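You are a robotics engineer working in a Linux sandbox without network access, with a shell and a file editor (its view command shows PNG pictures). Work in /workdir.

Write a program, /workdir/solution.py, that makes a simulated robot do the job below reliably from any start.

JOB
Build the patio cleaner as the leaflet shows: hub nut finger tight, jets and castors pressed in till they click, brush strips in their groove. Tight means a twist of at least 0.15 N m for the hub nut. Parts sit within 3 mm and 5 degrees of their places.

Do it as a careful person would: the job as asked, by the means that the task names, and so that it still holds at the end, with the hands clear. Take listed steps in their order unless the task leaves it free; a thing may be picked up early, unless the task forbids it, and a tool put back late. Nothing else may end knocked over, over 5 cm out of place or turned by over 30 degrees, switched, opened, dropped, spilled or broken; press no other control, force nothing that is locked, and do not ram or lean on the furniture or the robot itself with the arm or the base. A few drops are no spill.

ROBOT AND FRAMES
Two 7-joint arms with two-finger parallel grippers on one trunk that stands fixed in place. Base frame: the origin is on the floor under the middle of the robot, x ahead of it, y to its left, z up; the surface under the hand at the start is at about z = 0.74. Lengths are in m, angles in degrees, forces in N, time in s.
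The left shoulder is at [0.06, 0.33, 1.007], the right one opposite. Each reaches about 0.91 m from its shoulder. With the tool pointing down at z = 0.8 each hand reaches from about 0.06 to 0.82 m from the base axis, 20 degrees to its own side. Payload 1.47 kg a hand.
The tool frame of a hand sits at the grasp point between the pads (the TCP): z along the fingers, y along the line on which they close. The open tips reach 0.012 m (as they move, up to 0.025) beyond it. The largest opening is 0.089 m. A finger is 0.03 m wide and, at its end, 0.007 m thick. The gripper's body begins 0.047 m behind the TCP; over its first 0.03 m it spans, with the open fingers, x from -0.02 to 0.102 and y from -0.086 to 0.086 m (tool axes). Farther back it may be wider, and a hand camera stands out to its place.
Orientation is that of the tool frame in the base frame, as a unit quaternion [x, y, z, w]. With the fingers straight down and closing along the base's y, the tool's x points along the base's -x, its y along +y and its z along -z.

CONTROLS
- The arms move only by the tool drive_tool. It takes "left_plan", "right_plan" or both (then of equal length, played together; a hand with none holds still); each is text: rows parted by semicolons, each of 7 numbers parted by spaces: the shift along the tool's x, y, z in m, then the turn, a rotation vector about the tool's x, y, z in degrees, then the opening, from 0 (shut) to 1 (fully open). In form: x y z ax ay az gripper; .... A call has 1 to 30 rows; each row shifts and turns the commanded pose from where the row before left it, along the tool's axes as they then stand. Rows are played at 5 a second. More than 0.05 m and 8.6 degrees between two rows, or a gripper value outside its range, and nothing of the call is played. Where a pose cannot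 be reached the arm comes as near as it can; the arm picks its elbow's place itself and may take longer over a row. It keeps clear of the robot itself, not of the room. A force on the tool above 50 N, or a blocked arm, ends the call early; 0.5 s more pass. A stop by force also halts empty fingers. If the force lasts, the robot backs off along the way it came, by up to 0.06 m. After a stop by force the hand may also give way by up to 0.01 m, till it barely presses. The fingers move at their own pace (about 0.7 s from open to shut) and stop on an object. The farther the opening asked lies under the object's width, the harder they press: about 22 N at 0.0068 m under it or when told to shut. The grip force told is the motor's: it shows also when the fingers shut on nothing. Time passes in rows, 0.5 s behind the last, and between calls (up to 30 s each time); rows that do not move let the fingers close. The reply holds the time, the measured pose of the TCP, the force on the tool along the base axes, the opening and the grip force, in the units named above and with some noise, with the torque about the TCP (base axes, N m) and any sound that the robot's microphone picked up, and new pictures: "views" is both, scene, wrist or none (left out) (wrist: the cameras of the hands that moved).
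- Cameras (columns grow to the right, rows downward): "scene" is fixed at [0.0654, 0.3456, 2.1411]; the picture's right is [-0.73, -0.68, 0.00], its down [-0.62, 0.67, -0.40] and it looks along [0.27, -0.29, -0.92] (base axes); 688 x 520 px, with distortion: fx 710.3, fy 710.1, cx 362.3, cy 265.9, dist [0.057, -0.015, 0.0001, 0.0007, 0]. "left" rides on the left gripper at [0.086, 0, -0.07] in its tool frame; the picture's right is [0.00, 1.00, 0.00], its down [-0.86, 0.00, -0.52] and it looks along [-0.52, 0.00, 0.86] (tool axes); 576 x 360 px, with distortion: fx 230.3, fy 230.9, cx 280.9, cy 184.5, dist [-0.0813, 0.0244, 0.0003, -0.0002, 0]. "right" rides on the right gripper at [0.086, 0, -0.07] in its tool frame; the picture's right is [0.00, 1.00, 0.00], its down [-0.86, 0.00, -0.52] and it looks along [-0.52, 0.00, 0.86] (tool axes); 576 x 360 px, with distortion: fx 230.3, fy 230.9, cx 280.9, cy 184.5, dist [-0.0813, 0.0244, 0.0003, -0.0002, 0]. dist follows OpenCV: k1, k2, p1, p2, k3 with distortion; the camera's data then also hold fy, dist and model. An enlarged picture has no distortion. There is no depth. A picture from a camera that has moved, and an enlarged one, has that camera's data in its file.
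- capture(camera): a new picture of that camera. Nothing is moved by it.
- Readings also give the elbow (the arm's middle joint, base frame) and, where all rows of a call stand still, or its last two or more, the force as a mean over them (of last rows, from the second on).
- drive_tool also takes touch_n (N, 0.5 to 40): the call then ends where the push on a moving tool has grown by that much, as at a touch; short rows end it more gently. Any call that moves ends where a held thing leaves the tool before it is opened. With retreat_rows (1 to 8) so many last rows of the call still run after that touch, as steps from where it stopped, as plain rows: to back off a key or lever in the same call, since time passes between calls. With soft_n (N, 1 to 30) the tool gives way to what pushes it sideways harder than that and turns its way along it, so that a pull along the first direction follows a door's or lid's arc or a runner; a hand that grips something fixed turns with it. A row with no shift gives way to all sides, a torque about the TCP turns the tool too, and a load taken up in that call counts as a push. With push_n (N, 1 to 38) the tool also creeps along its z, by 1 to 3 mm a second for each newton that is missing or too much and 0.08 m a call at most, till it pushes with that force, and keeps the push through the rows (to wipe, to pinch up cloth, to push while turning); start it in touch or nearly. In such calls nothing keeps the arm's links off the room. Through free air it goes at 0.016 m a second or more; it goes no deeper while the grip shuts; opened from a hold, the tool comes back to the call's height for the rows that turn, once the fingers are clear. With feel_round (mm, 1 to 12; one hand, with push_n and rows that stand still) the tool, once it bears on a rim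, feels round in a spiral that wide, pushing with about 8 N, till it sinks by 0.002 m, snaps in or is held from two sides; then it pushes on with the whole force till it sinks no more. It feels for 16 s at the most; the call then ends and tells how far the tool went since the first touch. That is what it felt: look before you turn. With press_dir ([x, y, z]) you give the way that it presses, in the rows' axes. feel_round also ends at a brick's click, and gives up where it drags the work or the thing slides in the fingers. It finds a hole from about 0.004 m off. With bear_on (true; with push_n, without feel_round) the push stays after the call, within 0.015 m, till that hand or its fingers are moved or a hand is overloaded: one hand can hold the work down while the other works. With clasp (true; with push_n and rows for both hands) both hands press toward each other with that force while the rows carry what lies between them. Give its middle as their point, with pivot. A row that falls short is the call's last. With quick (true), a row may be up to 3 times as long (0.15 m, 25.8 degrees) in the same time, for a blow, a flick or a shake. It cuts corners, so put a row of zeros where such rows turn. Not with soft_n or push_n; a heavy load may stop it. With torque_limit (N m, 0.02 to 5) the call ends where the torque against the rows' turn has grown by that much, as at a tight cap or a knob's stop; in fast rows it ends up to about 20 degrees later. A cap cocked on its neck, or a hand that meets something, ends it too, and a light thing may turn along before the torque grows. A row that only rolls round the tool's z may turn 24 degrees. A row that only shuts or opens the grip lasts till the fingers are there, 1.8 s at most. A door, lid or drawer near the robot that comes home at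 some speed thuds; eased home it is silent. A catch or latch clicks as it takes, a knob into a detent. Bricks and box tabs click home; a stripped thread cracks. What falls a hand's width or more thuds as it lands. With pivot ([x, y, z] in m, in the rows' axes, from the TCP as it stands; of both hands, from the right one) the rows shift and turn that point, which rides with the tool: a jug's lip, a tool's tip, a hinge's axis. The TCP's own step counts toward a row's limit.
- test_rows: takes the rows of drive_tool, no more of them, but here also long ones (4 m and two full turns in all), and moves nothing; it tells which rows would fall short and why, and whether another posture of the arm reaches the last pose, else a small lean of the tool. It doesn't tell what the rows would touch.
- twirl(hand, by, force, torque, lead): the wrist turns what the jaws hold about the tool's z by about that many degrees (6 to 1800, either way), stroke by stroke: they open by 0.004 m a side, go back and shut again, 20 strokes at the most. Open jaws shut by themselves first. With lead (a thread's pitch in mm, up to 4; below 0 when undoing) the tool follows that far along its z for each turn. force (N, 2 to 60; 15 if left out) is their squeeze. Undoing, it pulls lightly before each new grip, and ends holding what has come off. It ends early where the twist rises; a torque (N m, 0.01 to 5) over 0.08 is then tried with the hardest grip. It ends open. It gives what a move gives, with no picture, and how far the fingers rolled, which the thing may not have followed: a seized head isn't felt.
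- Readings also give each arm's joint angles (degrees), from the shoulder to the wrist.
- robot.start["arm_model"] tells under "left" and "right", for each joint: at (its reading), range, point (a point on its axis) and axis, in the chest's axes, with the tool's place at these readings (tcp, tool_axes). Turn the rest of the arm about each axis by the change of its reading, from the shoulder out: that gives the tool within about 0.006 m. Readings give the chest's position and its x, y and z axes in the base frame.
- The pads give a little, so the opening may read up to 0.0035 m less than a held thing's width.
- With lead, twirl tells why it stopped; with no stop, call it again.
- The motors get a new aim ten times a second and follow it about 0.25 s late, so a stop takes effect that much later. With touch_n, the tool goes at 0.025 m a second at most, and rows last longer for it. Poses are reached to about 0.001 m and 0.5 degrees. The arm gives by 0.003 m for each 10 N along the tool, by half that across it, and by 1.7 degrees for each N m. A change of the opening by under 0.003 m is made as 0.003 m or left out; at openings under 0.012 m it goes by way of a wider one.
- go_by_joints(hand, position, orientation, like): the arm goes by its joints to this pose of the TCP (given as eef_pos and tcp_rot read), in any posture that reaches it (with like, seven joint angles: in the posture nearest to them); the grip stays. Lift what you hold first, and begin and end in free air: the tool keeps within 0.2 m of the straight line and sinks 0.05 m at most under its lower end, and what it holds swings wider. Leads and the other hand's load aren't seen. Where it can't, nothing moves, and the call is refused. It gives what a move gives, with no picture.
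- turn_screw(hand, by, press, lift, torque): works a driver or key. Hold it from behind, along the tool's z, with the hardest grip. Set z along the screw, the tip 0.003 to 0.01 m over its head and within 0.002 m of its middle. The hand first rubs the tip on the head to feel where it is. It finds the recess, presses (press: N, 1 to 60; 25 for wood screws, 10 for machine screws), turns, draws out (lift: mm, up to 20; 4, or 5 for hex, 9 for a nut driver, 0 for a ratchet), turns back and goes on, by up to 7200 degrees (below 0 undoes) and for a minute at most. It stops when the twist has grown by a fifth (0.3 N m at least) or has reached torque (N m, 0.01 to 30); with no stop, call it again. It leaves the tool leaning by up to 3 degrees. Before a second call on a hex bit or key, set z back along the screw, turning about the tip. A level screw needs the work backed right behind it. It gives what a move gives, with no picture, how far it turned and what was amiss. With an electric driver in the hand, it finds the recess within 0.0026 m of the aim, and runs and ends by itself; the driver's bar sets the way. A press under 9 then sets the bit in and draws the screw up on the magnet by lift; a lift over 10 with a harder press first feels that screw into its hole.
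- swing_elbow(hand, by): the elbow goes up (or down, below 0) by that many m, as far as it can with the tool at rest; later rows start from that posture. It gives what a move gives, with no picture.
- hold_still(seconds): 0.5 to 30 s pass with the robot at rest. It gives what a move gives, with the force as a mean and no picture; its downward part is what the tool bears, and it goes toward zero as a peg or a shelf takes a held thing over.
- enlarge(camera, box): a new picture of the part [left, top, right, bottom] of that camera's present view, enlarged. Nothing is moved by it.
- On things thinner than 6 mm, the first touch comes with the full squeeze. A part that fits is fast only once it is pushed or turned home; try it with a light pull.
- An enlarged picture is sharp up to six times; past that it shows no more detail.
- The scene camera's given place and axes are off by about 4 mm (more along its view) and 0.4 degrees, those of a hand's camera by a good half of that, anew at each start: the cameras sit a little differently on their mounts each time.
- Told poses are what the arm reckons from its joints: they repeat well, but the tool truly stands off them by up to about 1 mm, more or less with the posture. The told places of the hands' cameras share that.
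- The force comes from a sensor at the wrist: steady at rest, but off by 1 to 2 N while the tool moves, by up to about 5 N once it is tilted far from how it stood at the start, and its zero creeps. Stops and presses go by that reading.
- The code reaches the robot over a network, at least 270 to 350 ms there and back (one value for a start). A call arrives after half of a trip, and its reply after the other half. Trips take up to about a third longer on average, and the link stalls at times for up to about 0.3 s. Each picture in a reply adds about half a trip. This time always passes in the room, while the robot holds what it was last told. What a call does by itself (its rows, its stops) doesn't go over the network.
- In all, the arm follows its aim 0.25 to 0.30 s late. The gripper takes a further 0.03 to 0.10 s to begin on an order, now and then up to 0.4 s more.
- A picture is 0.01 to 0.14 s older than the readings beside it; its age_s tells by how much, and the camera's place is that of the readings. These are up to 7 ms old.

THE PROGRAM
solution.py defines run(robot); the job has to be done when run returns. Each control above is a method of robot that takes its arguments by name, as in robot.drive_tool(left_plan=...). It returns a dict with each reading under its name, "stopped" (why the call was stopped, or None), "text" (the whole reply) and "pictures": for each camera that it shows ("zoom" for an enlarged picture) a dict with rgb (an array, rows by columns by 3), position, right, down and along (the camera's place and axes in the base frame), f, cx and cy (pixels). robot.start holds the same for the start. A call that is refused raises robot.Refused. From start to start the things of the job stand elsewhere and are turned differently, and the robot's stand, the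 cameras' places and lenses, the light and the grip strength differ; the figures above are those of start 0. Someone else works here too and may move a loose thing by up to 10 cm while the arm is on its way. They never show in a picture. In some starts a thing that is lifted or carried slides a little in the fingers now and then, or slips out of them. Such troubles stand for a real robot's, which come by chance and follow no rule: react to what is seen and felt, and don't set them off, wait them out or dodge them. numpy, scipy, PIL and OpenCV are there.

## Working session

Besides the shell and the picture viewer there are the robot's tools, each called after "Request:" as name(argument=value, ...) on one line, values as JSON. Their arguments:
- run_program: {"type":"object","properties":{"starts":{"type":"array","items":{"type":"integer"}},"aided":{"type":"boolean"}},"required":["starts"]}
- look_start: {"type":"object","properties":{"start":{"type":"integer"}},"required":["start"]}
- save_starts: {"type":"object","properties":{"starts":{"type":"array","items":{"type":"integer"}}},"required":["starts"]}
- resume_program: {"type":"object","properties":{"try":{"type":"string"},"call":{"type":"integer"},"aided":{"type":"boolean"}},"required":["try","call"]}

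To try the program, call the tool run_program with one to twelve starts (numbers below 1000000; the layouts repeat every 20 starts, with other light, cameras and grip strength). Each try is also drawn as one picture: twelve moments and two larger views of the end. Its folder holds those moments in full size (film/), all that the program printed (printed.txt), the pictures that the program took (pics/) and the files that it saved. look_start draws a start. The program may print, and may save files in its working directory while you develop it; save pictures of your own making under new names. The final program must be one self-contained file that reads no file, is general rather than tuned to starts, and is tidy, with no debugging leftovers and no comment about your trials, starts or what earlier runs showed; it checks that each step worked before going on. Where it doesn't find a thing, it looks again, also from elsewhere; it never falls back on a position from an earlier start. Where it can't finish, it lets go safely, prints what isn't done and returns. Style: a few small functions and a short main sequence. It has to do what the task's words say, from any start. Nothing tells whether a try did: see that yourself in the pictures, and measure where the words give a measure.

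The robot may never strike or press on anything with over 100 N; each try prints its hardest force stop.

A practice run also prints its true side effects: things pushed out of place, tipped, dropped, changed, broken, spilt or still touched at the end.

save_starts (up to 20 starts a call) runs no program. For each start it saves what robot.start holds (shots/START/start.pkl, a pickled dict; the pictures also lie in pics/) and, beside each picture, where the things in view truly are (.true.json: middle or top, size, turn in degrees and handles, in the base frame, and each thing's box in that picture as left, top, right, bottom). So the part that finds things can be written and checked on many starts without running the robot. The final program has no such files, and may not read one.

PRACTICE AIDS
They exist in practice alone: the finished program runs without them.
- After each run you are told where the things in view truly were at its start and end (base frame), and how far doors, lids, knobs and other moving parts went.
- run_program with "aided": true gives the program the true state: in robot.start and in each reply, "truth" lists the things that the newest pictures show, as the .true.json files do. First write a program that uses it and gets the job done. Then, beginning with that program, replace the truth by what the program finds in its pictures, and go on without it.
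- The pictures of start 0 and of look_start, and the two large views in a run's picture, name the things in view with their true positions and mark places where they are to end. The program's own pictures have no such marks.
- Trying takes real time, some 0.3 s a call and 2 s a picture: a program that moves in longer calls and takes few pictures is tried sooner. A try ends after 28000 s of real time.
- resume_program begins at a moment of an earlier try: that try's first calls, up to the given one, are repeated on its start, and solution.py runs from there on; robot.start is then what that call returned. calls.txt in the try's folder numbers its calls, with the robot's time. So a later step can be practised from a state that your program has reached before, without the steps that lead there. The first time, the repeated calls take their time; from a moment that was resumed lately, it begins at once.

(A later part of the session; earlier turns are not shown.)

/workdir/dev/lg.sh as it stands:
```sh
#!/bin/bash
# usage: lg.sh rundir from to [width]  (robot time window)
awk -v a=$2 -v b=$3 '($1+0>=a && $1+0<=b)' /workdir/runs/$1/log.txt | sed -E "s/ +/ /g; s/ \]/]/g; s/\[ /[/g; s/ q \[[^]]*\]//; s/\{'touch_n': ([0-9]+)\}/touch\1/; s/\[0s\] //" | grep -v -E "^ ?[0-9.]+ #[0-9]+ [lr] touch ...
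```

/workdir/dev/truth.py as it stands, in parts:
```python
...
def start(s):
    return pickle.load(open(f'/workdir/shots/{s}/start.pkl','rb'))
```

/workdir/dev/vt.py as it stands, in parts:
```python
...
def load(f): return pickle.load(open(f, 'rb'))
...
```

Request:
run_program(starts=[80,81,83,84,85,88,90,92,94,95,97,99], aided=true)

```text
start 80: the program ran to its end; ended at 2147 s after 864 calls; force stops 0; side effects: none; picture: runs/039_start80/film.png
truly, at the start (base frame, m): ball bearing middle [0.372, -0.223, 0.755], turned -14.0 degrees; nylon sleeve middle [0.566, -0.342, 0.755], turned -17.0 degrees; spray bar middle [0.487, -0.333, 0.758], turned 108.0 degrees; brush strip middle [0.388, 0.204, 0.766], turned 104.0 degrees; brush strip middle [0.469, 0.266, 0.766], turned 75.0 degrees; brush strip middle [0.557, 0.19, 0.766], turned -90.0 degrees; brush strip middle [0.656, 0.255, 0.766], turned 122.0 degrees; hub nut middle [0.402, -0.397, 0.757], turned 25.0 degrees; water jet middle [0.669, -0.203, 0.759], turned 21.0 degrees; water jet middle [0.409, -0.335, 0.759], turned -157.0 degrees; ball castor middle [0.551, -0.21, 0.764], turned 177.0 degrees; ball castor middle [0.664, -0.285, 0.764], turned -65.0 degrees; ball castor middle [0.568, -0.396, 0.764], turned -39.0 degrees; ball castor middle [0.692, -0.42, 0.753], turned -32.0 degrees; cleaner deck middle [0.545, -0.05, 0.779], turned -90.0 degrees; cleaner job board middle [0.525, -0.05, 0.754], turned -90.0 degrees
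truly, at the end (base frame, m): ball bearing middle [0.539, -0.046, 0.765], turned -84.0 degrees; nylon sleeve middle [0.539, -0.046, 0.775], turned 88.0 degrees; spray bar middle [0.539, -0.046, 0.788], turned -40.0 degrees; brush strip middle [0.44, -0.034, 0.8], turned 83.0 degrees; brush strip middle [0.637, -0.057, 0.8], turned -97.0 degrees; brush strip middle [0.55, 0.052, 0.8], turned -6.0 degrees; brush strip middle [0.527, -0.144, 0.8], turned 173.0 degrees; hub nut middle [0.538, -0.046, 0.804], turned 65.0 degrees; water jet middle [0.602, -0.1, 0.798], turned -132.0 degrees; water jet middle [0.475, 0.007, 0.798], turned -53.0 degrees; ball castor middle [0.454, 0.06, 0.799], turned 70.0 degrees; ball castor middle [0.432, -0.131, 0.799], turned -98.0 degrees; ball castor middle [0.623, -0.152, 0.799], turned -102.0 degrees; ball castor middle [0.645, 0.039, 0.799], turned 163.0 degrees

start 81: the program ran to its end; ended at 1889 s after 765 calls; force stops 0; side effects: none; picture: runs/039_start81/film.png
truly, at the start (base frame, m): ball bearing middle [0.265, -0.143, 0.753], turned -127.0 degrees; nylon sleeve middle [0.425, -0.312, 0.755], turned -25.0 degrees; spray bar middle [0.377, -0.25, 0.758], turned -90.0 degrees; brush strip middle [0.314, 0.272, 0.766], turned 104.0 degrees; brush strip middle [0.391, 0.25, 0.766], turned 87.0 degrees; brush strip middle [0.455, 0.258, 0.766], turned -81.0 degrees; brush strip middle [0.555, 0.252, 0.766], turned 53.0 degrees; hub nut middle [0.323, -0.339, 0.757], turned 49.0 degrees; water jet middle [0.597, 0.075, 0.749], turned 71.0 degrees; water jet middle [0.485, -0.282, 0.759], turned 168.0 degrees; ball castor middle [0.6, -0.18, 0.753], turned -64.0 degrees; ball castor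 middle [0.523, -0.217, 0.774], turned -90.0 degrees; ball castor middle [0.57, -0.243, 0.764], turned 10.0 degrees; ball castor middle [0.561, -0.314, 0.764], turned -48.0 degrees; cleaner deck middle [0.445, 0.0, 0.779], turned -90.0 degrees; cleaner job board middle [0.425, 0.0, 0.754], turned -90.0 degrees
truly, at the end (base frame, m): ball bearing middle [0.443, -0.001, 0.765], turned 91.0 degrees; nylon sleeve middle [0.443, -0.001, 0.775], turned -29.0 degrees; spray bar middle [0.443, -0.001, 0.788], turned -34.0 degrees; brush strip middle [0.344, 0.0, 0.8], turned 89.0 degrees; brush strip middle [0.442, -0.1, 0.8], turned 179.0 degrees; brush strip middle [0.542, -0.001, 0.8], turned -90.0 degrees; brush strip middle [0.445, 0.098, 0.8], turned -1.0 degrees; hub nut middle [0.443, -0.001, 0.804], turned 94.0 degrees; water jet middle [0.374, 0.045, 0.798], turned 30.0 degrees; water jet middle [0.512, -0.047, 0.798], turned 111.0 degrees; ball castor middle [0.348, 0.096, 0.799], turned -148.0 degrees; ball castor middle [0.54, 0.094, 0.799], turned -45.0 degrees; ball castor middle [0.346, -0.096, 0.799], turned -43.0 degrees; ball castor middle [0.538, -0.098, 0.799], turned -110.0 degrees

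start 83: the program ran to its end; ended at 2279 s after 939 calls; force stops 0; side effects: none; picture: runs/039_start83/film.png
truly, at the start (base frame, m): ball bearing middle [0.423, -0.171, 0.755], turned -124.0 degrees; nylon sleeve middle [0.447, -0.084, 0.755], turned -97.0 degrees; spray bar middle [0.527, -0.25, 0.758], turned -90.0 degrees; brush strip middle [0.461, 0.261, 0.766], turned 77.0 degrees; brush strip middle [0.545, 0.24, 0.766], turned -90.0 degrees; brush strip middle [0.621, 0.265, 0.766], turned 93.0 degrees; brush strip middle [0.695, 0.269, 0.766], turned -99.0 degrees; hub nut middle [0.459, -0.356, 0.757], turned -10.0 degrees; water jet middle [0.597, -0.205, 0.764], turned -90.0 degrees; water jet middle [0.678, -0.358, 0.759], turned 16.0 degrees; ball castor middle [0.722, -0.165, 0.763], turned 51.0 degrees; ball castor middle [0.632, -0.145, 0.764], turned 1.0 degrees; ball castor middle [0.57, -0.252, 0.765], turned 165.0 degrees; ball castor middle [0.595, -0.344, 0.764], turned 34.0 degrees; cleaner deck middle [0.595, 0.0, 0.779], turned -90.0 degrees; cleaner job board middle [0.575, 0.0, 0.754], turned -90.0 degrees
truly, at the end (base frame, m): ball bearing middle [0.592, -0.007, 0.765], turned -135.0 degrees; nylon sleeve middle [0.592, -0.007, 0.775], turned -88.0 degrees; spray bar middle [0.591, -0.007, 0.788], turned -15.0 degrees; brush strip middle [0.592, -0.106, 0.8], turned -179.0 degrees; brush strip middle [0.59, 0.092, 0.8], turned 1.0 degrees; brush strip middle [0.69, -0.005, 0.8], turned -89.0 degrees; brush strip middle [0.493, -0.009, 0.8], turned 91.0 degrees; hub nut middle [0.591, -0.007, 0.804], turned 32.0 degrees; water jet middle [0.671, -0.029, 0.798], turned -2.0 degrees; water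 jet middle [0.511, 0.015, 0.798], turned -1.0 degrees; ball castor middle [0.494, 0.087, 0.799], turned 78.0 degrees; ball castor middle [0.686, 0.09, 0.799], turned 127.0 degrees; ball castor middle [0.497, -0.105, 0.799], turned -83.0 degrees; ball castor middle [0.689, -0.102, 0.799], turned -101.0 degrees

start 84: the program ran to its end; ended at 1772 s after 735 calls; force stops 0; side effects: none; picture: runs/039_start84/film.png
truly, at the start (base frame, m): ball bearing middle [0.345, -0.057, 0.755], turned 35.0 degrees; nylon sleeve middle [0.343, 0.05, 0.755], turned 132.0 degrees; spray bar middle [0.383, -0.242, 0.758], turned 168.0 degrees; brush strip middle [0.384, 0.34, 0.766], turned -90.0 degrees; brush strip middle [0.446, 0.34, 0.766], turned -90.0 degrees; brush strip middle [0.508, 0.34, 0.766], turned -90.0 degrees; brush strip middle [0.6, 0.375, 0.766], turned 45.0 degrees; hub nut middle [0.392, -0.143, 0.757], turned 108.0 degrees; water jet middle [0.605, -0.043, 0.759], turned 40.0 degrees; water jet middle [0.504, -0.291, 0.749], turned -41.0 degrees; ball castor middle [0.626, -0.084, 0.764], turned -178.0 degrees; ball castor middle [0.638, -0.03, 0.754], turned -50.0 degrees; ball castor middle [0.535, -0.205, 0.764], turned 159.0 degrees; ball castor middle [0.658, -0.205, 0.753], turned 81.0 degrees; cleaner deck middle [0.495, 0.1, 0.779], turned -90.0 degrees; cleaner job board middle [0.475, 0.1, 0.754], turned -90.0 degrees
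truly, at the end (base frame, m): ball bearing middle [0.493, 0.101, 0.765], turned -36.0 degrees; nylon sleeve middle [0.493, 0.1, 0.775], turned 79.0 degrees; spray bar middle [0.493, 0.101, 0.788], turned -161.0 degrees; brush strip middle [0.587, 0.133, 0.8], turned -71.0 degrees; brush strip middle [0.526, 0.007, 0.8], turned -160.0 degrees; brush strip middle [0.461, 0.194, 0.8], turned 19.0 degrees; brush strip middle [0.401, 0.067, 0.8], turned 110.0 degrees; hub nut middle [0.493, 0.1, 0.804], turned 56.0 degrees; water jet middle [0.572, 0.128, 0.798], turned -94.0 degrees; water jet middle [0.415, 0.073, 0.798], turned -81.0 degrees; ball castor middle [0.37, 0.159, 0.799], turned -149.0 degrees; ball castor middle [0.435, -0.022, 0.799], turned -74.0 degrees; ball castor middle [0.616, 0.042, 0.799], turned -105.0 degrees; ball castor middle [0.552, 0.223, 0.799], turned 145.0 degrees

start 85: the program ran to its end; ended at 1779 s after 733 calls; force stops 0; side effects: none; picture: runs/039_start85/film.png
truly, at the start (base frame, m): ball bearing middle [0.423, -0.237, 0.755], turned -62.0 degrees; nylon sleeve middle [0.48, -0.323, 0.755], turned -85.0 degrees; spray bar middle [0.527, -0.3, 0.758], turned -90.0 degrees; brush strip middle [0.497, 0.242, 0.766], turned -93.0 degrees; brush strip middle [0.423, 0.242, 0.763], turned 109.0 degrees; brush strip middle [0.579, 0.192, 0.766], turned 101.0 degrees; brush strip middle [0.723, 0.221, 0.764], turned 27.0 degrees; hub nut middle [0.469, -0.368, 0.757], turned -139.0 degrees; water jet middle [0.77, -0.269, 0.749], turned -57.0 degrees; water jet middle [0.637, -0.332, 0.759], turned -26.0 degrees; ball castor middle [0.636, -0.211, 0.763], turned -60.0 degrees; ball castor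 middle [0.673, -0.267, 0.774], turned -90.0 degrees; ball castor middle [0.779, -0.327, 0.753], turned 180.0 degrees; ball castor middle [0.591, -0.35, 0.764], turned 75.0 degrees; cleaner deck middle [0.595, -0.05, 0.779], turned -90.0 degrees; cleaner job board middle [0.575, -0.05, 0.754], turned -90.0 degrees
truly, at the end (base frame, m): ball bearing middle [0.595, -0.05, 0.765], turned -51.0 degrees; nylon sleeve middle [0.595, -0.05, 0.775], turned -101.0 degrees; spray bar middle [0.595, -0.05, 0.788], turned -88.0 degrees; brush strip middle [0.693, -0.049, 0.8], turned -89.0 degrees; brush strip middle [0.594, 0.048, 0.8], turned 1.0 degrees; brush strip middle [0.595, -0.149, 0.8], turned -180.0 degrees; brush strip middle [0.496, -0.051, 0.8], turned 91.0 degrees; hub nut middle [0.595, -0.05, 0.804], turned -99.0 degrees; water jet middle [0.597, -0.133, 0.798], turned -56.0 degrees; water jet middle [0.592, 0.033, 0.798], turned 95.0 degrees; ball castor middle [0.69, 0.047, 0.799], turned 99.0 degrees; ball castor middle [0.499, -0.147, 0.799], turned -79.0 degrees; ball castor middle [0.497, 0.045, 0.799], turned -138.0 degrees; ball castor middle [0.692, -0.145, 0.799], turned -127.0 degrees

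start 88: the program ran to its end; ended at 1837 s after 739 calls; force stops 0; side effects: none; picture: runs/039_start88/film.png
truly, at the start (base frame, m): ball bearing middle [0.315, -0.284, 0.753], turned -30.0 degrees; nylon sleeve middle [0.517, -0.409, 0.755], turned 83.0 degrees; spray bar middle [0.427, -0.35, 0.758], turned -90.0 degrees; brush strip middle [0.386, 0.174, 0.766], turned -93.0 degrees; brush strip middle [0.445, 0.14, 0.766], turned -90.0 degrees; brush strip middle [0.507, 0.14, 0.766], turned -90.0 degrees; brush strip middle [0.619, 0.209, 0.764], turned -178.0 degrees; hub nut middle [0.363, -0.416, 0.757], turned 113.0 degrees; water jet middle [0.652, -0.19, 0.749], turned -26.0 degrees; water jet middle [0.468, -0.366, 0.759], turned -33.0 degrees; ball castor middle [0.468, -0.295, 0.765], turned -157.0 degrees; ball castor middle [0.524, -0.265, 0.764], turned -90.0 degrees; ball castor middle [0.604, -0.354, 0.763], turned 180.0 degrees; ball castor middle [0.563, -0.5, 0.753], turned -84.0 degrees; cleaner deck middle [0.495, -0.1, 0.779], turned -90.0 degrees; cleaner job board middle [0.475, -0.1, 0.754], turned -90.0 degrees
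truly, at the end (base frame, m): ball bearing middle [0.492, -0.101, 0.765], turned -167.0 degrees; nylon sleeve middle [0.491, -0.101, 0.775], turned -161.0 degrees; spray bar middle [0.492, -0.101, 0.788], turned 79.0 degrees; brush strip middle [0.509, -0.004, 0.8], turned -10.0 degrees; brush strip middle [0.589, -0.119, 0.8], turned -100.0 degrees; brush strip middle [0.395, -0.084, 0.8], turned 80.0 degrees; brush strip middle [0.474, -0.198, 0.8], turned 170.0 degrees; hub nut middle [0.492, -0.101, 0.804], turned 132.0 degrees; water jet middle [0.475, -0.183, 0.798], turned 66.0 degrees; water jet middle [0.508, -0.02, 0.798], turned 157.0 degrees; ball castor middle [0.569, -0.213, 0.799], turned -66.0 degrees; ball castor middle [0.603, -0.024, 0.799], turned 45.0 degrees; ball castor middle [0.38, -0.178, 0.799], turned 146.0 degrees; ball castor middle [0.414, 0.011, 0.799], turned 19.0 degrees

start 90: the program ran to its end; ended at 1608 s after 663 calls; force stops 0; side effects: none; picture: runs/039_start90/film.png
truly, at the start (base frame, m): ball bearing middle [0.411, -0.154, 0.755], turned -176.0 degrees; nylon sleeve middle [0.505, -0.301, 0.755], turned 77.0 degrees; spray bar middle [0.388, -0.349, 0.758], turned 177.0 degrees; brush strip middle [0.383, 0.24, 0.766], turned -90.0 degrees; brush strip middle [0.445, 0.24, 0.766], turned -90.0 degrees; brush strip middle [0.507, 0.24, 0.766], turned -90.0 degrees; brush strip middle [0.598, 0.281, 0.766], turned 100.0 degrees; hub nut middle [0.512, -0.348, 0.757], turned 174.0 degrees; water jet middle [0.497, -0.171, 0.759], turned 125.0 degrees; water jet middle [0.364, -0.221, 0.759], turned -173.0 degrees; ball castor middle [0.639, -0.18, 0.754], turned -2.0 degrees;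 ball castor middle [0.573, -0.217, 0.774], turned -90.0 degrees; ball castor middle [0.599, -0.385, 0.753], turned -78.0 degrees; ball castor middle [0.446, -0.245, 0.764], turned 67.0 degrees; cleaner deck middle [0.495, 0.0, 0.779], turned -90.0 degrees; cleaner job board middle [0.475, 0.0, 0.754], turned -90.0 degrees
truly, at the end (base frame, m): ball bearing middle [0.496, -0.002, 0.765], turned -175.0 degrees; nylon sleeve middle [0.496, -0.002, 0.775], turned 17.0 degrees; spray bar middle [0.496, -0.002, 0.788], turned -88.0 degrees; brush strip middle [0.497, -0.101, 0.8], turned -180.0 degrees; brush strip middle [0.595, -0.002, 0.8], turned -90.0 degrees; brush strip middle [0.397, -0.002, 0.8], turned 90.0 degrees; brush strip middle [0.495, 0.096, 0.8], turned 1.0 degrees; hub nut middle [0.496, -0.002, 0.804], turned -138.0 degrees; water jet middle [0.493, 0.081, 0.798], turned -33.0 degrees; water jet middle [0.498, -0.085, 0.798], turned 103.0 degrees; ball castor middle [0.399, 0.094, 0.799], turned 95.0 degrees; ball castor middle [0.592, -0.098, 0.799], turned -74.0 degrees; ball castor middle [0.4, -0.099, 0.799], turned 79.0 degrees; ball castor middle [0.592, 0.094, 0.799], turned 101.0 degrees

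start 92: the program ran to its end; ended at 1984 s after 824 calls; force stops 0; side effects: none; picture: runs/039_start92/film.png
truly, at the start (base frame, m): ball bearing middle [0.273, -0.264, 0.755], turned -13.0 degrees; nylon sleeve middle [0.372, -0.232, 0.755], turned 166.0 degrees; spray bar middle [0.289, -0.396, 0.758], turned 83.0 degrees; brush strip middle [0.321, 0.199, 0.766], turned 101.0 degrees; brush strip middle [0.395, 0.19, 0.766], turned -90.0 degrees; brush strip middle [0.457, 0.19, 0.766], turned -90.0 degrees; brush strip middle [0.58, 0.271, 0.763], turned -123.0 degrees; hub nut middle [0.453, -0.355, 0.757], turned -103.0 degrees; water jet middle [0.48, -0.286, 0.759], turned -49.0 degrees; water jet middle [0.569, -0.316, 0.759], turned -74.0 degrees; ball castor middle [0.482, -0.217, 0.764], turned -1.0 degrees; ball castor middle [0.631, -0.174, 0.753], turned -159.0 degrees; ball castor middle [0.395, -0.326, 0.763], turned 78.0 degrees; ball castor middle [0.366, -0.275, 0.764], turned 166.0 degrees; cleaner deck middle [0.445, -0.05, 0.779], turned -90.0 degrees; cleaner job board middle [0.425, -0.05, 0.754], turned -90.0 degrees
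truly, at the end (base frame, m): ball bearing middle [0.443, -0.051, 0.765], turned 94.0 degrees; nylon sleeve middle [0.443, -0.051, 0.775], turned 123.0 degrees; spray bar middle [0.443, -0.051, 0.788], turned -88.0 degrees; brush strip middle [0.344, -0.056, 0.8], turned 92.0 degrees; brush strip middle [0.542, -0.047, 0.8], turned -87.0 degrees; brush strip middle [0.438, 0.047, 0.8], turned 3.0 degrees; brush strip middle [0.446, -0.15, 0.8], turned -178.0 degrees; hub nut middle [0.443, -0.052, 0.804], turned 9.0 degrees; water jet middle [0.446, -0.134, 0.798], turned 103.0 degrees; water jet middle [0.439, 0.032, 0.798], turned 23.0 degrees; ball castor middle [0.543, -0.144, 0.799], turned -120.0 degrees; ball castor middle [0.343, 0.041, 0.799], turned -59.0 degrees; ball castor middle [0.351, -0.152, 0.799], turned 156.0 degrees; ball castor middle [0.535, 0.049, 0.799], turned 75.0 degrees

start 94: the program ran to its end; ended at 1606 s after 656 calls; force stops 0; side effects: none; picture: runs/039_start94/film.png
truly, at the start (base frame, m): ball bearing middle [0.313, -0.129, 0.752], turned 51.0 degrees; nylon sleeve middle [0.525, -0.254, 0.755], turned 107.0 degrees; spray bar middle [0.427, -0.2, 0.758], turned -90.0 degrees; brush strip middle [0.383, 0.29, 0.766], turned -90.0 degrees; brush strip middle [0.445, 0.29, 0.766], turned -90.0 degrees; brush strip middle [0.551, 0.37, 0.766], turned -85.0 degrees; brush strip middle [0.624, 0.299, 0.766], turned -99.0 degrees; hub nut middle [0.371, -0.307, 0.757], turned 131.0 degrees; water jet middle [0.605, -0.117, 0.759], turned 23.0 degrees; water jet middle [0.467, -0.257, 0.759], turned -65.0 degrees; ball castor middle [0.48, -0.102, 0.764], turned 157.0 degrees; ball castor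 middle [0.534, -0.113, 0.764], turned -134.0 degrees; ball castor middle [0.645, -0.295, 0.754], turned -41.0 degrees; ball castor middle [0.534, -0.298, 0.764], turned 151.0 degrees; cleaner deck middle [0.495, 0.05, 0.779], turned -90.0 degrees; cleaner job board middle [0.475, 0.05, 0.754], turned -90.0 degrees
truly, at the end (base frame, m): ball bearing middle [0.493, 0.05, 0.765], turned -145.0 degrees; nylon sleeve middle [0.493, 0.05, 0.775], turned 176.0 degrees; spray bar middle [0.493, 0.05, 0.788], turned -98.0 degrees; brush strip middle [0.478, -0.047, 0.8], turned 171.0 degrees; brush strip middle [0.591, 0.036, 0.8], turned -99.0 degrees; brush strip middle [0.508, 0.148, 0.8], turned -8.0 degrees; brush strip middle [0.396, 0.066, 0.8], turned 81.0 degrees; hub nut middle [0.493, 0.05, 0.804], turned 154.0 degrees; water jet middle [0.505, 0.132, 0.798], turned -131.0 degrees; water jet middle [0.481, -0.032, 0.798], turned -90.0 degrees; ball castor middle [0.383, -0.03, 0.799], turned -21.0 degrees; ball castor middle [0.603, 0.131, 0.799], turned 117.0 degrees; ball castor middle [0.573, -0.06, 0.799], turned -64.0 degrees; ball castor middle [0.413, 0.16, 0.799], turned 20.0 degrees

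start 95: the program ran to its end; ended at 1797 s after 709 calls; force stops 0; side effects: none; picture: runs/039_start95/film.png
truly, at the start (base frame, m): ball bearing middle [0.271, -0.222, 0.755], turned -100.0 degrees; nylon sleeve middle [0.451, -0.435, 0.755], turned -161.0 degrees; spray bar middle [0.377, -0.35, 0.758], turned -90.0 degrees; brush strip middle [0.285, 0.153, 0.766], turned -81.0 degrees; brush strip middle [0.395, 0.14, 0.766], turned -90.0 degrees; brush strip middle [0.457, 0.14, 0.766], turned -90.0 degrees; brush strip middle [0.613, 0.23, 0.755], turned 108.0 degrees; hub nut middle [0.324, -0.415, 0.757], turned -34.0 degrees; water jet middle [0.57, -0.303, 0.759], turned 5.0 degrees; water jet middle [0.481, -0.349, 0.759], turned 176.0 degrees; ball castor middle [0.603, -0.253, 0.753], turned 82.0 degrees; ball castor middle [0.482, -0.292, 0.763], turned 135.0 degrees; ball castor middle [0.569, -0.37, 0.764], turned 156.0 degrees; ball castor middle [0.482, -0.434, 0.764], turned 158.0 degrees; cleaner deck middle [0.445, -0.1, 0.779], turned -90.0 degrees; blue t-shirt middle [0.676, -0.616, 0.79], its own corners (two of the hem, then the upper outer ends) [[0.719, -0.517, 0.746], [0.701, -0.549, 0.745], [0.637, -0.519, 0.774], [0.651, -0.519, 0.748]], the middle of its top edge [0.655, -0.675, 0.822], 12% lying open
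truly, at the end (base frame, m): ball bearing middle [0.447, -0.1, 0.765], turned -106.0 degrees; nylon sleeve middle [0.447, -0.1, 0.775], turned -135.0 degrees; spray bar middle [0.447, -0.1, 0.788], turned 87.0 degrees; brush strip middle [0.443, -0.199, 0.8], turned 178.0 degrees; brush strip middle [0.546, -0.103, 0.8], turned -92.0 degrees; brush strip middle [0.45, -0.002, 0.8], turned -3.0 degrees; brush strip middle [0.348, -0.097, 0.8], turned 88.0 degrees; hub nut middle [0.447, -0.1, 0.804], turned 10.0 degrees; water jet middle [0.451, -0.017, 0.798], turned -26.0 degrees; water jet middle [0.442, -0.183, 0.798], turned 163.0 degrees; ball castor middle [0.546, -0.008, 0.799], turned 99.0 degrees; ball castor middle [0.539, -0.2, 0.799], turned -89.0 degrees; ball castor middle [0.354, -0.001, 0.799], turned 176.0 degrees; ball castor middle [0.347, -0.193, 0.799], turned -87.0 degrees

start 97: the program ran to its end; ended at 1614 s after 670 calls; force stops 0; side effects: none; picture: runs/039_start97/film.png
truly, at the start (base frame, m): ball bearing middle [0.365, -0.15, 0.753], turned -23.0 degrees; nylon sleeve middle [0.578, -0.266, 0.755], turned 62.0 degrees; spray bar middle [0.483, -0.25, 0.758], turned 100.0 degrees; brush strip middle [0.396, 0.292, 0.766], turned -150.0 degrees; brush strip middle [0.495, 0.29, 0.766], turned -90.0 degrees; brush strip middle [0.557, 0.29, 0.766], turned -90.0 degrees; brush strip middle [0.66, 0.322, 0.766], turned 60.0 degrees; hub nut middle [0.417, -0.265, 0.757], turned 79.0 degrees; water jet middle [0.669, -0.186, 0.759], turned -51.0 degrees; water jet middle [0.592, -0.196, 0.759], turned -164.0 degrees; ball castor middle [0.582, -0.1, 0.764], turned -5.0 degrees; ball castor middle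 [0.703, -0.136, 0.753], turned 28.0 degrees; ball castor middle [0.715, -0.311, 0.753], turned 6.0 degrees; ball castor middle [0.715, -0.262, 0.753], turned -4.0 degrees; cleaner deck middle [0.545, 0.05, 0.779], turned -90.0 degrees; cleaner job board middle [0.525, 0.05, 0.754], turned -90.0 degrees
truly, at the end (base frame, m): ball bearing middle [0.544, 0.051, 0.765], turned 131.0 degrees; nylon sleeve middle [0.544, 0.051, 0.775], turned 84.0 degrees; spray bar middle [0.544, 0.051, 0.788], turned 81.0 degrees; brush strip middle [0.53, -0.047, 0.8], turned 172.0 degrees; brush strip middle [0.642, 0.038, 0.8], turned -98.0 degrees; brush strip middle [0.557, 0.149, 0.8], turned -7.0 degrees; brush strip middle [0.446, 0.063, 0.8], turned 82.0 degrees; hub nut middle [0.544, 0.051, 0.804], turned 101.0 degrees; water jet middle [0.557, 0.133, 0.798], turned -86.0 degrees; water jet middle [0.531, -0.031, 0.798], turned 93.0 degrees; ball castor middle [0.626, -0.057, 0.799], turned -125.0 degrees; ball castor middle [0.436, -0.032, 0.799], turned -65.0 degrees; ball castor middle [0.652, 0.133, 0.799], turned -169.0 degrees; ball castor middle [0.461, 0.159, 0.799], turned 59.0 degrees

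start 99: the program ran to its end; ended at 1946 s after 786 calls; force stops 0; side effects: none; picture: runs/039_start99/film.png
truly, at the start (base frame, m): ball bearing middle [0.369, -0.214, 0.755], turned -42.0 degrees; nylon sleeve middle [0.468, -0.35, 0.755], turned -24.0 degrees; spray bar middle [0.427, -0.25, 0.758], turned -90.0 degrees; brush strip middle [0.347, 0.249, 0.766], turned 57.0 degrees; brush strip middle [0.445, 0.24, 0.766], turned -90.0 degrees; brush strip middle [0.507, 0.24, 0.766], turned -90.0 degrees; brush strip middle [0.625, 0.236, 0.763], turned -72.0 degrees; hub nut middle [0.347, -0.315, 0.757], turned -87.0 degrees; water jet middle [0.468, -0.168, 0.759], turned -36.0 degrees; water jet middle [0.629, -0.315, 0.759], turned 79.0 degrees; ball castor middle [0.573, -0.165, 0.774], turned -90.0 degrees; ball castor middle [0.661, -0.195, 0.753], turned -50.0 degrees; ball castor middle [0.337, -0.04, 0.764], turned -106.0 degrees; ball castor middle [0.626, -0.357, 0.763], turned -165.0 degrees; cleaner deck middle [0.495, 0.0, 0.779], turned -90.0 degrees; cleaner job board middle [0.475, 0.0, 0.754], turned -90.0 degrees
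truly, at the end (base frame, m): ball bearing middle [0.495, 0.002, 0.765], turned -18.0 degrees; nylon sleeve middle [0.495, 0.002, 0.775], turned 0.0 degrees; spray bar middle [0.495, 0.002, 0.788], turned -96.0 degrees; brush strip middle [0.504, 0.1, 0.8], turned -5.0 degrees; brush strip middle [0.487, -0.096, 0.8], turned 176.0 degrees; brush strip middle [0.397, 0.01, 0.8], turned 85.0 degrees; brush strip middle [0.593, -0.006, 0.8], turned -95.0 degrees; hub nut middle [0.495, 0.002, 0.804], turned -45.0 degrees; water jet middle [0.487, -0.081, 0.798], turned 96.0 degrees; water jet middle [0.504, 0.084, 0.798], turned -8.0 degrees; ball castor middle [0.599, 0.09, 0.799], turned -62.0 degrees; ball castor middle [0.391, -0.086, 0.799], turned -128.0 degrees; ball castor middle [0.407, 0.106, 0.799], turned 97.0 degrees; ball castor middle [0.583, -0.102, 0.799], turned -108.0 degrees
```

```bash
cd /workdir; python3 dev/sum.py 039
```

```text
80: bea | sle | bar | nut | jet relay. | jet press_homeF@770. none@814 none@936 none@959 SWING@1005 press_homeF@1139. relay. | cas | cas relay. | cas NOPLAN@1608 SHOVE@1628 relay. | cas | str | str | str | str ['END 2146s']
81: bea | sle | bar | nut | jet relay relay. | jet relay. | cas | cas | cas relay pickfail@1180 f. | cas none@1315 SWING@1348 REFUSED@1463 REFUSED@1467 REFUSED@1473 REFUSED@1478 short@1478 REFUSED@1484 REFUSED@1488 REFUSED@1492 REFUSED@1495 short@1495 REFUSED@1501 REFUSED@1504 thud@1507 short@1507 LOST@1507. | str | str | str | str ['END 1888s']
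83: bea | sle | bar NOPLAN@267 relay. | nut | jet | jet relay. | cas | cas relay. | cas relay. | cas relay. | str | str short@1486 LOST@1486 lower_stripF@1534 f. relay relay none@1712 relay. | str | str SWING@1975 relay relay. ['END 2278s']
84: bea | sle | bar | nut | jet NOPLAN@680 relay relay. | jet relay. | cas | cas | cas | cas relay. | str | str pickfail@1567. | str | str ['END 1771s']
85: bea | sle | bar | nut pickfail@350 none@370. | jet relay. | jet relay. | cas | cas relay. | cas | cas relay. | str | str | str | str lower_stripF@1729. ['END 1777s']
88: bea | sle | bar | nut | jet relay relay. | jet NOPLAN@760 SHOVE@779 relay. | cas relay. | cas relay. | cas | cas relay REFUSED@1426. | str | str | str | str ['END 1836s']
90: bea | sle | bar | nut | jet relay. | jet | cas relay. | cas | cas relay. | cas relay. | str | str | str lower_stripF@1500 f. | str ['END 1607s']
92: bea | sle | bar | nut | jet relay pickfail@575 NOPLAN@596 SHOVE@610 NOPLAN@621 SHOVE@636 none@647 NOPLAN@668 SHOVE@683 NOPLAN@694 SHOVE@709 NOPLAN@719 SHOVE@734 relay short@765 LOST@765 relay. | jet relay. | cas relay. | cas | cas | cas relay REFUSED@1523. | str | str short@1682 LOST@1682 relay. | str | str ['END 1983s']
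94: bea | sle | bar | nut | jet NOPLAN@575 SHOVE@594 none@605. | jet relay. | cas | cas | cas relay. | cas relay. | str | str | str | str ['END 1605s']
95: bea | sle | bar | nut | jet | jet relay pickfail@683. | cas | cas relay. | cas relay. | cas relay. | str relay short@1413 LOST@1413 relay. | str lower_stripF@1589 f. | str | str ['END 1796s']
97: bea | sle | bar | nut | jet relay. | jet relay. | cas | cas relay. | cas follow_deckF@1160. | cas relay. | str | str | str | str ['END 1613s']
99: bea | sle | bar pickfail@391. | nut | jet relay. | jet relay. | cas | cas f lower_inF@1153 f lower_inF@1170. | cas relay. | cas | str | str | str short@1659 LOST@1659 relay lower_stripF@1800 f. | str ['END 1945s']
```

```bash
cd /workdir && dev/lg.sh 039_start80 715 1200 170 | grep -v " follow_deck" | cut -c1-170 | head -50
```

```text
 725.9 pick z69 #248 ok w17.7 fit q0.78 d [-0.1 0.3 -0.2 -0.1 -0. 0.3]
 737.7 measure_held z70 #254 jet [553 39 825] err [0. 0.7 -0.5] tilt 1/1 yaw 171.4/-81.0 q0.84 slide [-0.3 -0.4 -0.3 0. 0.4 0.1]
 737.7 line_up z71 #255 [1s] r [550 16 813] lean 53 cam+52 roll 51
 742.9 lower_in z71 #257 True off [0. 0. 0.]
 742.9 measure_held z72 #258 jet [551 39 803] err [-0.2 0.2 -0.7] tilt 1/1 yaw 173.2/-80.0 q0.83 slide [0. -0. 0. 0. 0.2 0.1]
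 757.2 #264 r touch3 [550.9 40. 836.4] w0.0 F [-0.6 -0.3 1.5] ['touched']
 759.5 #265 r {'push_n': 14} [551. 41.1 833.8] w0.0 F [0. 1.5 12.9] []
 761.8 #266 r {'push_n': 19} [551. 42.6 832.7] w0.0 F [0.4 1.9 18.6] []
 764.2 #267 r {'push_n': 24} [551.7 43.6 831.7] w0.0 F [0.2 2.8 23.9] []
 766.5 #268 r {'push_n': 30} [551.7 43.8 830.6] w0.0 F [-1.3 1.9 29.9] []
 768.8 #269 r {'push_n': 36} [551.3 43.7 830.4] w0.0 F [-2.7 0.5 37.5] []
 770.1 press_home z72 #270 False
 786.3 look_at_seat z76 #281 [5s] jet [556 38 796] err [0.5 -9.6 -4.8] tilt 3/90 yaw 79.1/-173.0 q0.14 off [-0.3 1.1 -1.4] ['bar 87.7']
 801.0 scan z78 #285 [7s] str(375,200)0.58 str(569,189)0.55 str(644,248)0.55 cas(689,-426)0.54 str(456,268)0.53 cas(550,-215)0.47 cas(658,-287)0.35 cas(569,-389)0.29 jet(
 814.5 inspect z80 #289 [1s] NONE for jet [553. 57. 760.] q0.26
 839.8 scan z82 #299 [8s] str(375,200)0.58 str(644,248)0.55 cas(689,-426)0.54 str(456,268)0.53 str(570,189)0.49 cas(550,-215)0.47 cas(658,-287)0.35 cas(518,43)0.31
 907.6 scan z91 #323 [26s] str(644,248)0.57 str(375,199)0.55 str(568,187)0.54 str(456,268)0.50 cas(689,-425)0.49 cas(670,-282)0.49 cas(550,-215)0.44 cas(570,-390)0.40 jet
 936.4 inspect z93 #334 [1s] NONE for jet [551. 65. 759.] q0.31
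 946.5 scan z95 #338 [6s] str(644,248)0.57 str(375,199)0.55 str(569,189)0.52 str(456,268)0.50 cas(689,-425)0.49 cas(670,-282)0.49 cas(550,-215)0.44 cas(570,-390)0.40 jet(
 959.8 inspect z97 #342 [1s] NONE for jet [562. 53. 760.] q0.33
 970.8 scan z99 #346 [7s] str(644,248)0.57 str(375,199)0.55 str(456,268)0.50 cas(689,-425)0.49 cas(670,-282)0.49 str(567,179)0.48 cas(550,-215)0.44 cas(570,-390)0.40
1005.9 swing_bar z100 #362 [3s] SWUNG 60 bar [541 -45 789] err [-0.2 -0.6 1.1] tilt 1/0 yaw 137.1/-43.0
1077.3 scan z109 #386 [28s] str(645,248)0.61 str(569,189)0.57 str(375,199)0.54 cas(571,-390)0.51 str(456,269)0.50 cas(550,-215)0.48 cas(686,-424)0.45 jet(506,-98)0.40 cas
1092.0 inspect z111 #390 [1s] jet [506 -98 761] err [3.1 3.4 -1.5] tilt 14/64 yaw -0.4/25.0 q0.44
1092.0 choose_way z111 #391 [1s] c1.8 r [504 -102 786] lean 11 cam+10 roll 25 w18+10 in hand [0. -0. 19.5]
1106.9 pick z112 #399 ok w20.5 fit q0.42 d [-0.2 0. -0. 0.1 -0.1 -0.2]
1110.0 measure_held z113 #401 jet [481 14 824] err [6.1 2.6 -1.6] tilt 6/76 yaw -13.3/-14.0 q0.49 slide [1.8 -0.6 -1.1 -1.5 7.2 0.4]
1110.0 line_up z114 #402 [1s] r [484 14 826] lean 12 cam-12 roll -0
1115.0 lower_in z114 #404 True off [0. 0. 0.]
1115.0 measure_held z115 #405 jet [480 13 802] err [5.1 3.1 -2.7] tilt 10/83 yaw -13.1/-39.0 q0.53 slide [-0.7 -0.6 -0.1 -1.8 -8.1 0.3]
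1128.8 #412 r {'push_n': 14} [480.5 14.6 831.8] w0.0 F [-0.8 -0.1 14.2] []
1131.0 #413 r {'push_n': 19} [481.3 15.3 831.2] w0.0 F [-1.2 -0.5 20.] []
1133.3 #414 r {'push_n': 24} [481.6 15.8 830.8] w0.0 F [-1.1 -0.2 24.5] []
1135.7 #415 r {'push_n': 30} [481.6 16.3 830.3] w0.0 F [-0.7 0.4 30.3] []
1138.0 #416 r {'push_n': 36} [482.2 17.2 829.4] w0.0 F [-1.9 -0.2 36.9] []
1139.3 press_home z115 #417 False
1155.2 look_at_seat z119 #428 [5s] jet [476 8 798] err [-14.9 114.3 34.6] tilt 1/93 yaw 139.3/105.0 q0.08 off [0. 0.3 0.2] ['bar 146.1']
1171.7 scan z121 #432 [9s] str(645,248)0.61 str(569,189)0.57 jet(491,-105)0.57 str(375,199)0.54 cas(571,-390)0.51 str(456,269)0.50 cas(550,-215)0.48 cas(686,-424)0.45 cas
1185.6 inspect z123 #436 [1s] jet [491 -106 763] err [-0.2 -0.2 -0.3] tilt 93/93 yaw -77.3/105.0 q0.68
1185.6 choose_way z123 #437 [1s] c48.3 r [508 -102 782] lean 0 cam-0 roll -14 w10+10 in hand [-23.3 0. 20.] RELAY r [385 -382 779] lean 0 cam+0 roll -111
```

```bash
cd /workdir && dev/lg.sh 039_start81 1290 1530 250 | grep -v " follow_deck" | cut -c1-250 | head -40; grep -h REFUSED runs/039_start88/log.txt runs/039_start92/log.txt | cut -c1-300
```

```text
1298.8 look_at_seat z121 #509 [6s] castor [538 -100 798] err [-0.8 -1.7 -0.6] tilt 1/0 yaw -166.2/-110.0 q0.57 off [-0.3 -0.3 0.6] []
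1298.8 install z121 #509 [28s] ======== castor True
1315.0 inspect z123 #513 [1s] NONE for castor [445. -416. 753.] q0.38
1326.4 scan z125 #518 [5s] str(300,268)0.57 str(544,258)0.54 str(378,249)0.52 str(466,260)0.51
1348.1 swing_bar z126 #526 [3s] SWUNG 60 bar [443 -2 788] err [-0.8 -1.3 0.] tilt 1/0 yaw 146.7/-34.0
1420.1 scan z135 #551 [23s] str(544,258)0.61 cas(604,-178)0.58 str(300,270)0.51 str(467,260)0.49 str(378,250)0.49
1432.9 inspect z137 #555 [2s] castor [600 -181 753] err [-0.4 -1.1 -0.4] tilt 90/90 yaw -64.2/-64.0 q0.53
1432.9 choose_way z137 #556 [2s] c23.2 r [592 -191 775] lean 42 cam+38 roll 6 w26+6 in hand [-10. 0. 21.9]
1456.0 pick z139 #566 ok w26.0 fit q0.65 d [0.5 -0.1 0. -0.1 0.1 -0.]
1461.2 #567 r {} [394.5 19.7 881.9] w25.6 F [1.6 -1.4 -0.1] ['right hand out of reach, approached as far as the arm can: row 21 (row 21: joint 7 at its end (1 is at the shoulder); short by 0.005 m and 2.0 degrees']
1463.3 #568 r {} [392.9 18.5 904.4] w25.6 F [1.7 -1.2 0.1] ['right hand out of reach, approached as far as the arm can: row 2 (row 2: joint 7 at its end (1 is at the shoulder); short by 0.026 m and 1.0 degrees)']
1463.3 REFUSED go_by_joints it found no way there; nothing moved
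1467.8 REFUSED go_by_joints it found no way there; nothing moved
1471.8 #570 r {} [327.8 33.3 925.5] w25.6 F [1. -1.4 -0.1] ['right hand out of reach, approached as far as the arm can: row 14 (row 14: joint 6, 7 at its end (1 is at the shoulder); short by 0.009 m and 7.0 degr']
1473.7 REFUSED go_by_joints it found no way there; nothing moved
1478.1 REFUSED go_by_joints it found no way there; nothing moved
1478.1 travel z139 #572 SHORT r [323 95 839] lean 50 cam-50 roll 120 miss [-25.6 -102.6 168. 54.8 26.2 -114.5]
1478.1 measure_held z140 #573 castor [294 -14 982] err [0.2 -1.1 -0.2] tilt 49/50 yaw -24.7/66.0 q0.73 slide [-0.8 1.1 0.5 0. -1.4 -0.]
1483.6 #575 r {} [310.6 46. 928.8] w25.6 F [0.9 -1.4 -0.2] ['right hand out of reach, approached as far as the arm can: row 13 (row 13: joint 6, 7 at its end (1 is at the shoulder); short by 0.009 m and 7.0 degr']
1484.6 REFUSED go_by_joints it found no way there; nothing moved
1488.1 REFUSED go_by_joints it found no way there; nothing moved
1491.7 #578 r {} [297.8 38.6 948.9] w25.6 F [0. -1.3 0.1] ['right hand out of reach, approached as far as the arm can: row 12 (row 12: joint 6, 7 at its end (1 is at the shoulder); short by 0.004 m and 2.0 degr']
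1492.8 REFUSED go_by_joints it found no way there; nothing moved
1495.2 REFUSED go_by_joints it found no way there; nothing moved
1495.2 travel z141 #580 SHORT r [324 95 838] lean 49 cam-49 roll 119 miss [-46.4 -89.4 168.9 51.7 27. -111.9]
1495.2 measure_held z142 #581 castor [274 -1 982] err [0.9 -1.8 -0.2] tilt 49/50 yaw -21.1/70.0 q0.74 slide [0. 0. 0. -0.1 0. 0.1]
1500.6 #583 r {} [292.1 34.7 955.1] w25.6 F [0.1 -1.4 0.] ['right hand out of reach, approached as far as the arm can: row 12 (row 12: joint 6, 7 at its end (1 is at the shoulder); short by 0.006 m and 5.0 degr']
1501.6 REFUSED go_by_joints it found no way there; nothing moved
1504.1 REFUSED go_by_joints it found no way there; nothing moved
1507.4 #586 r {} [288.8 31.5 963.7] w0.0 F [-0.4 -1.2 0.6] ['heard: thud', 'stopped in row 10 (right hand): the held thing left the tool; the commanded pose is now the measured one']
1507.4 travel z143 #586 SHORT r [325 89 838] lean 49 cam-49 roll 135 miss [-35.7 -57.4 125.3 30.9 44.7 -88.8]
1507.4 line_up z143 #586 [2s] LOST
1528.9 scan z145 #594 [6s] str(544,258)0.61 str(300,270)0.51 str(467,260)0.49 str(378,250)0.49 cas(275,-154)0.48
1426.0    REFUSED go_by_joints it found no way there; nothing moved
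1523.2    REFUSED go_by_joints it found no way there; nothing moved
```

```bash
cd /workdir && grep -n "" runs/039_start81/log.txt | awk -F: '{t=$2+0; if (t>=1432 && t<=1496) print}' | cut -d: -f2- | cut -c1-520 | grep -v REFUSED; cat dev/wrap.py | head -60; python3 - <<'E'
import pickle
s=pickle.load(open('/workdir/shots/1/start.pkl','rb'))
print([ (j['range']) for j in s['arm_model']['right']['joints']] if 'joints' in s['arm_model']['right'] else s['arm_model']['right'])
E
```

```text
1432.9 inspect z137 #555 [2s] castor [ 600 -181  753] err [-0.4 -1.1 -0.4] tilt 90/90 yaw -64.2/-64.0 q0.53
1432.9 choose_way z137 #556 [2s] c23.2 r [ 592 -191  775] lean 42 cam+38 roll 6 w26+6 in hand [-10.    0.   21.9]
1439.8 follow_deck z138 #558 [3s] True deck [443  -2 779] err [-0.4 -1.3  0.2] tilt 0/0 yaw -0.1/-90.0
1453.3    #564 r  {'touch_n': 4} [ 593.1 -190.5  775.3] w31.6 F [ 1.  -2.  -0.1] q [  55   34  -46  126  113   40 -101] []
1456.0 pick z139 #566 [0s] ok w26.0 fit q0.65 d [ 0.5 -0.1  0.  -0.1  0.1 -0. ]
1461.2    #567 r  {} [394.5  19.7 881.9] w25.6 F [ 1.6 -1.4 -0.1] q [  74   19   -1  129  100  -41 -176] ['right hand out of reach, approached as far as the arm can: row 21 (row 21: joint 7 at its end (1 is at the shoulder); short by 0.005 m and 2.0 degrees']
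1463.3    #568 r  {} [392.9  18.5 904.4] w25.6 F [ 1.7 -1.2  0.1] q [  17   29   62  129   88  -64 -176] ['right hand out of reach, approached as far as the arm can: row 2 (row 2: joint 7 at its end (1 is at the shoulder); short by 0.026 m and 1.0 degrees)']
1471.8    #570 r  {} [327.8  33.3 925.5] w25.6 F [ 1.  -1.4 -0.1] q [  12   60   90  112   95  -95 -175] ['right hand out of reach, approached as far as the arm can: row 14 (row 14: joint 6, 7 at its end (1 is at the shoulder); short by 0.009 m and 7.0 degr']
1478.1 travel z139 #572 [0s] SHORT r [323  95 839] lean 50 cam-50 roll 120 miss [ -25.6 -102.6  168.    54.8   26.2 -114.5] q [  -1   43   90   96  137  -86 -140]
1478.1 measure_held z140 #573 [0s] castor [294 -14 982] err [ 0.2 -1.1 -0.2] tilt 49/50 yaw -24.7/66.0 q0.73 slide [-0.8  1.1  0.5  0.  -1.4 -0. ]
1478.1 follow_deck z141 #574 [0s] True deck [443  -1 778] err [ 0.1  0.  -0.8] tilt 0/0 yaw -0.2/-90.0
1483.6    #575 r  {} [310.6  46.  928.8] w25.6 F [ 0.9 -1.4 -0.2] q [  15   60   90  109   98  -95 -176] ['right hand out of reach, approached as far as the arm can: row 13 (row 13: joint 6, 7 at its end (1 is at the shoulder); short by 0.009 m and 7.0 degr']
1491.7    #578 r  {} [297.8  38.6 948.9] w25.6 F [ 0.  -1.3  0.1] q [  10   65   98   96  115  -95 -175] ['right hand out of reach, approached as far as the arm can: row 12 (row 12: joint 6, 7 at its end (1 is at the shoulder); short by 0.004 m and 2.0 degr']
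1495.2 travel z141 #580 [0s] SHORT r [324  95 838] lean 49 cam-49 roll 119 miss [ -46.4  -89.4  168.9   51.7   27.  -111.9] q [   3   44   92   96  136  -87 -139]
1495.2 measure_held z142 #581 [0s] castor [274  -1 982] err [ 0.9 -1.8 -0.2] tilt 49/50 yaw -21.1/70.0 q0.74 slide [ 0.   0.   0.  -0.1  0.   0.1]
1495.2 follow_deck z143 #582 [1s] True deck [443  -1 778] err [ 0.3 -0.2 -0.8] tilt 0/0 yaw -0.1/-90.0


# ======== dev wrapper
import pickle, time, builtins
np.set_printoptions(precision=1, suppress=True, linewidth=220)
LOG = open('log.txt', 'w')
def log(*a):
    builtins.print('%6.1f' % (SPY[0].t if SPY else 0), *a, file=LOG, flush=True)
SPY = []
MID = {'castor': (0, 0, 6), 'jet': (0, 0, 1.5), 'bearing': (0, 0, 5), 'sleeve': (0, 0, 5), 'nut': (0, 0, 6.5), 'bar': (0, 0, 8), 'strip': (0, -12.3, 15.5), 'deck': (0, 0, 29)}
PLAIN = ('eef_pos', 'tcp_rot', 'ft_force', 'torque', 'grip_width', 'gripper_force', 'joint angles', 'elbow')
class Spy:
    def __init__(s, robot):
        s.r, s.start, s.Refused, s.n, s.k, s.t, s.truth = robot, robot.start, robot.Refused, 0, 0, 0, []
        SPY.append(s)
    def __getattr__(s, name):
        def f(**kw):
            try: r = getattr(s.r, name)(**kw)
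            except s.Refused as e: log('   REFUSED', name, e); raise
            s.n += 1; s.t = r.get('t', s.t) or s.t
            if name == 'enlarge':
                s.k += 1; s.truth = r.get('truth') or []; r['pictures']['zoom']['truth'] = s.truth; r['pictures']['zoom']['k'] = s.k
                return r
            side = kw.get('hand') or ('left' if 'left_plan' in kw else 'right')
            extra = ['touched' if 'changed by as much' in l else l[:150] for l in r['text'].split('\n') if not l.startswith(('chest', 't:')) and l.split(':')[0].split('_', 1)[-1] not in PLAIN and 'joints allow' not in l and 'mean force' not in l and 'stops so far' not in l and 'every row is in reach' not in l]
            opts = {k: v for k, v in kw.items() if 'plan' not in k and k not in ('hand', 'press_dir', 'position', 'like', 'orientation')}
            if name == 'test_rows':
                if extra: log('   #%d test_rows' % s.n, extra[:1])
            elif (extra or opts) and name != 'swing_elbow':
                log('   #%d %s %s' % (s.n, side[0], name if name != 'drive_tool' else ''), opts, np.array(r[side + '_eef_pos']) * 1000, 'w%.1f' % (r[side + '_grip_width'] * 1000), 'F', np.array(r[side + '_ft_force']), 'q', np.round(r[side + '_joint angles']).astype(int), extra)
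            return r
        return f
def versus(kind, pose, truth=None):
    c = apply(pose, MID[kind]); T = [t for t in (SPY[0].truth if truth is None else truth) if kind in t['name']]
    if not T: return '%s %s (no truth)' % (kind, c)
    t = min(T, key=lambda t: length(np.array(t['centre']) * 1000 - c))
    return '%s %s err %s tilt %.0f/%d yaw %.1f/%.1f' % (kind, c.round().astype(int), c - np.array(t['centre']) * 1000, angle_between(pose[:3, 2], UP), t['tilt'], azimuth(pose[:3, 0]), t['yaw'])
_init = Picture.__init__
def _pinit(s, data, mount=MOUNT, grey=None):
    _init(s, data, mount, grey); s.truth = data.get('truth'); s.k = data.get('k')
    d = {k: v for k, v in data.items()}; d['mount'], d['grey'] = mount, grey
    pickle.dump(d, open('z%03d.pkl' % s.k, 'wb'))
Picture.__init__ = _pinit
def keep(name, **kw): pickle.dump(kw, open(name + '.pkl', 'wb'))
{'at': [85.12, -23.33, -49.85, 113.81, -17.93, 82.09, -139.93], 'range': [[-175.0, 175.0], [-116.0, 118.0], [-175.0, 175.0], [-3.0, 181.0], [-175.0, 175.0], [-95.0, 178.0], [-175.0, 175.0]], 'point': [[0.06, -0.33, 0.0], [0.06, -0.33, 0.0], [0.0501, -0.4456, 0.269], [0.0928, -0.4181, 0.2824], [0.3749, -0.2106, 0.3086], [0.3749, -0.2106, 0.3086], [0.4331, -0.1617, 0.2116]], 'axis': [[0.0, 0.0, 1.0], [-0.9964, 0.0851, 0.0], [-0.0337, -0.3947, 0.9182], [-0.5827, 0.7542, 0.3028], [0.7565, 0.6395, -0.1371], [-0.6458, 0.7635, -0.0023], [0.0019, -0.0014, -1.0]], 'slides': [False, False, False, False, False, False, False], 'tcp': [0.4334, -0.1619, 0.0618], 'tool_axes': [[-1.0, -0.0027, -0.0019], [-0.0027, 1.0, -0.0014], [0.0019, -0.0014, -1.0]]}
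```

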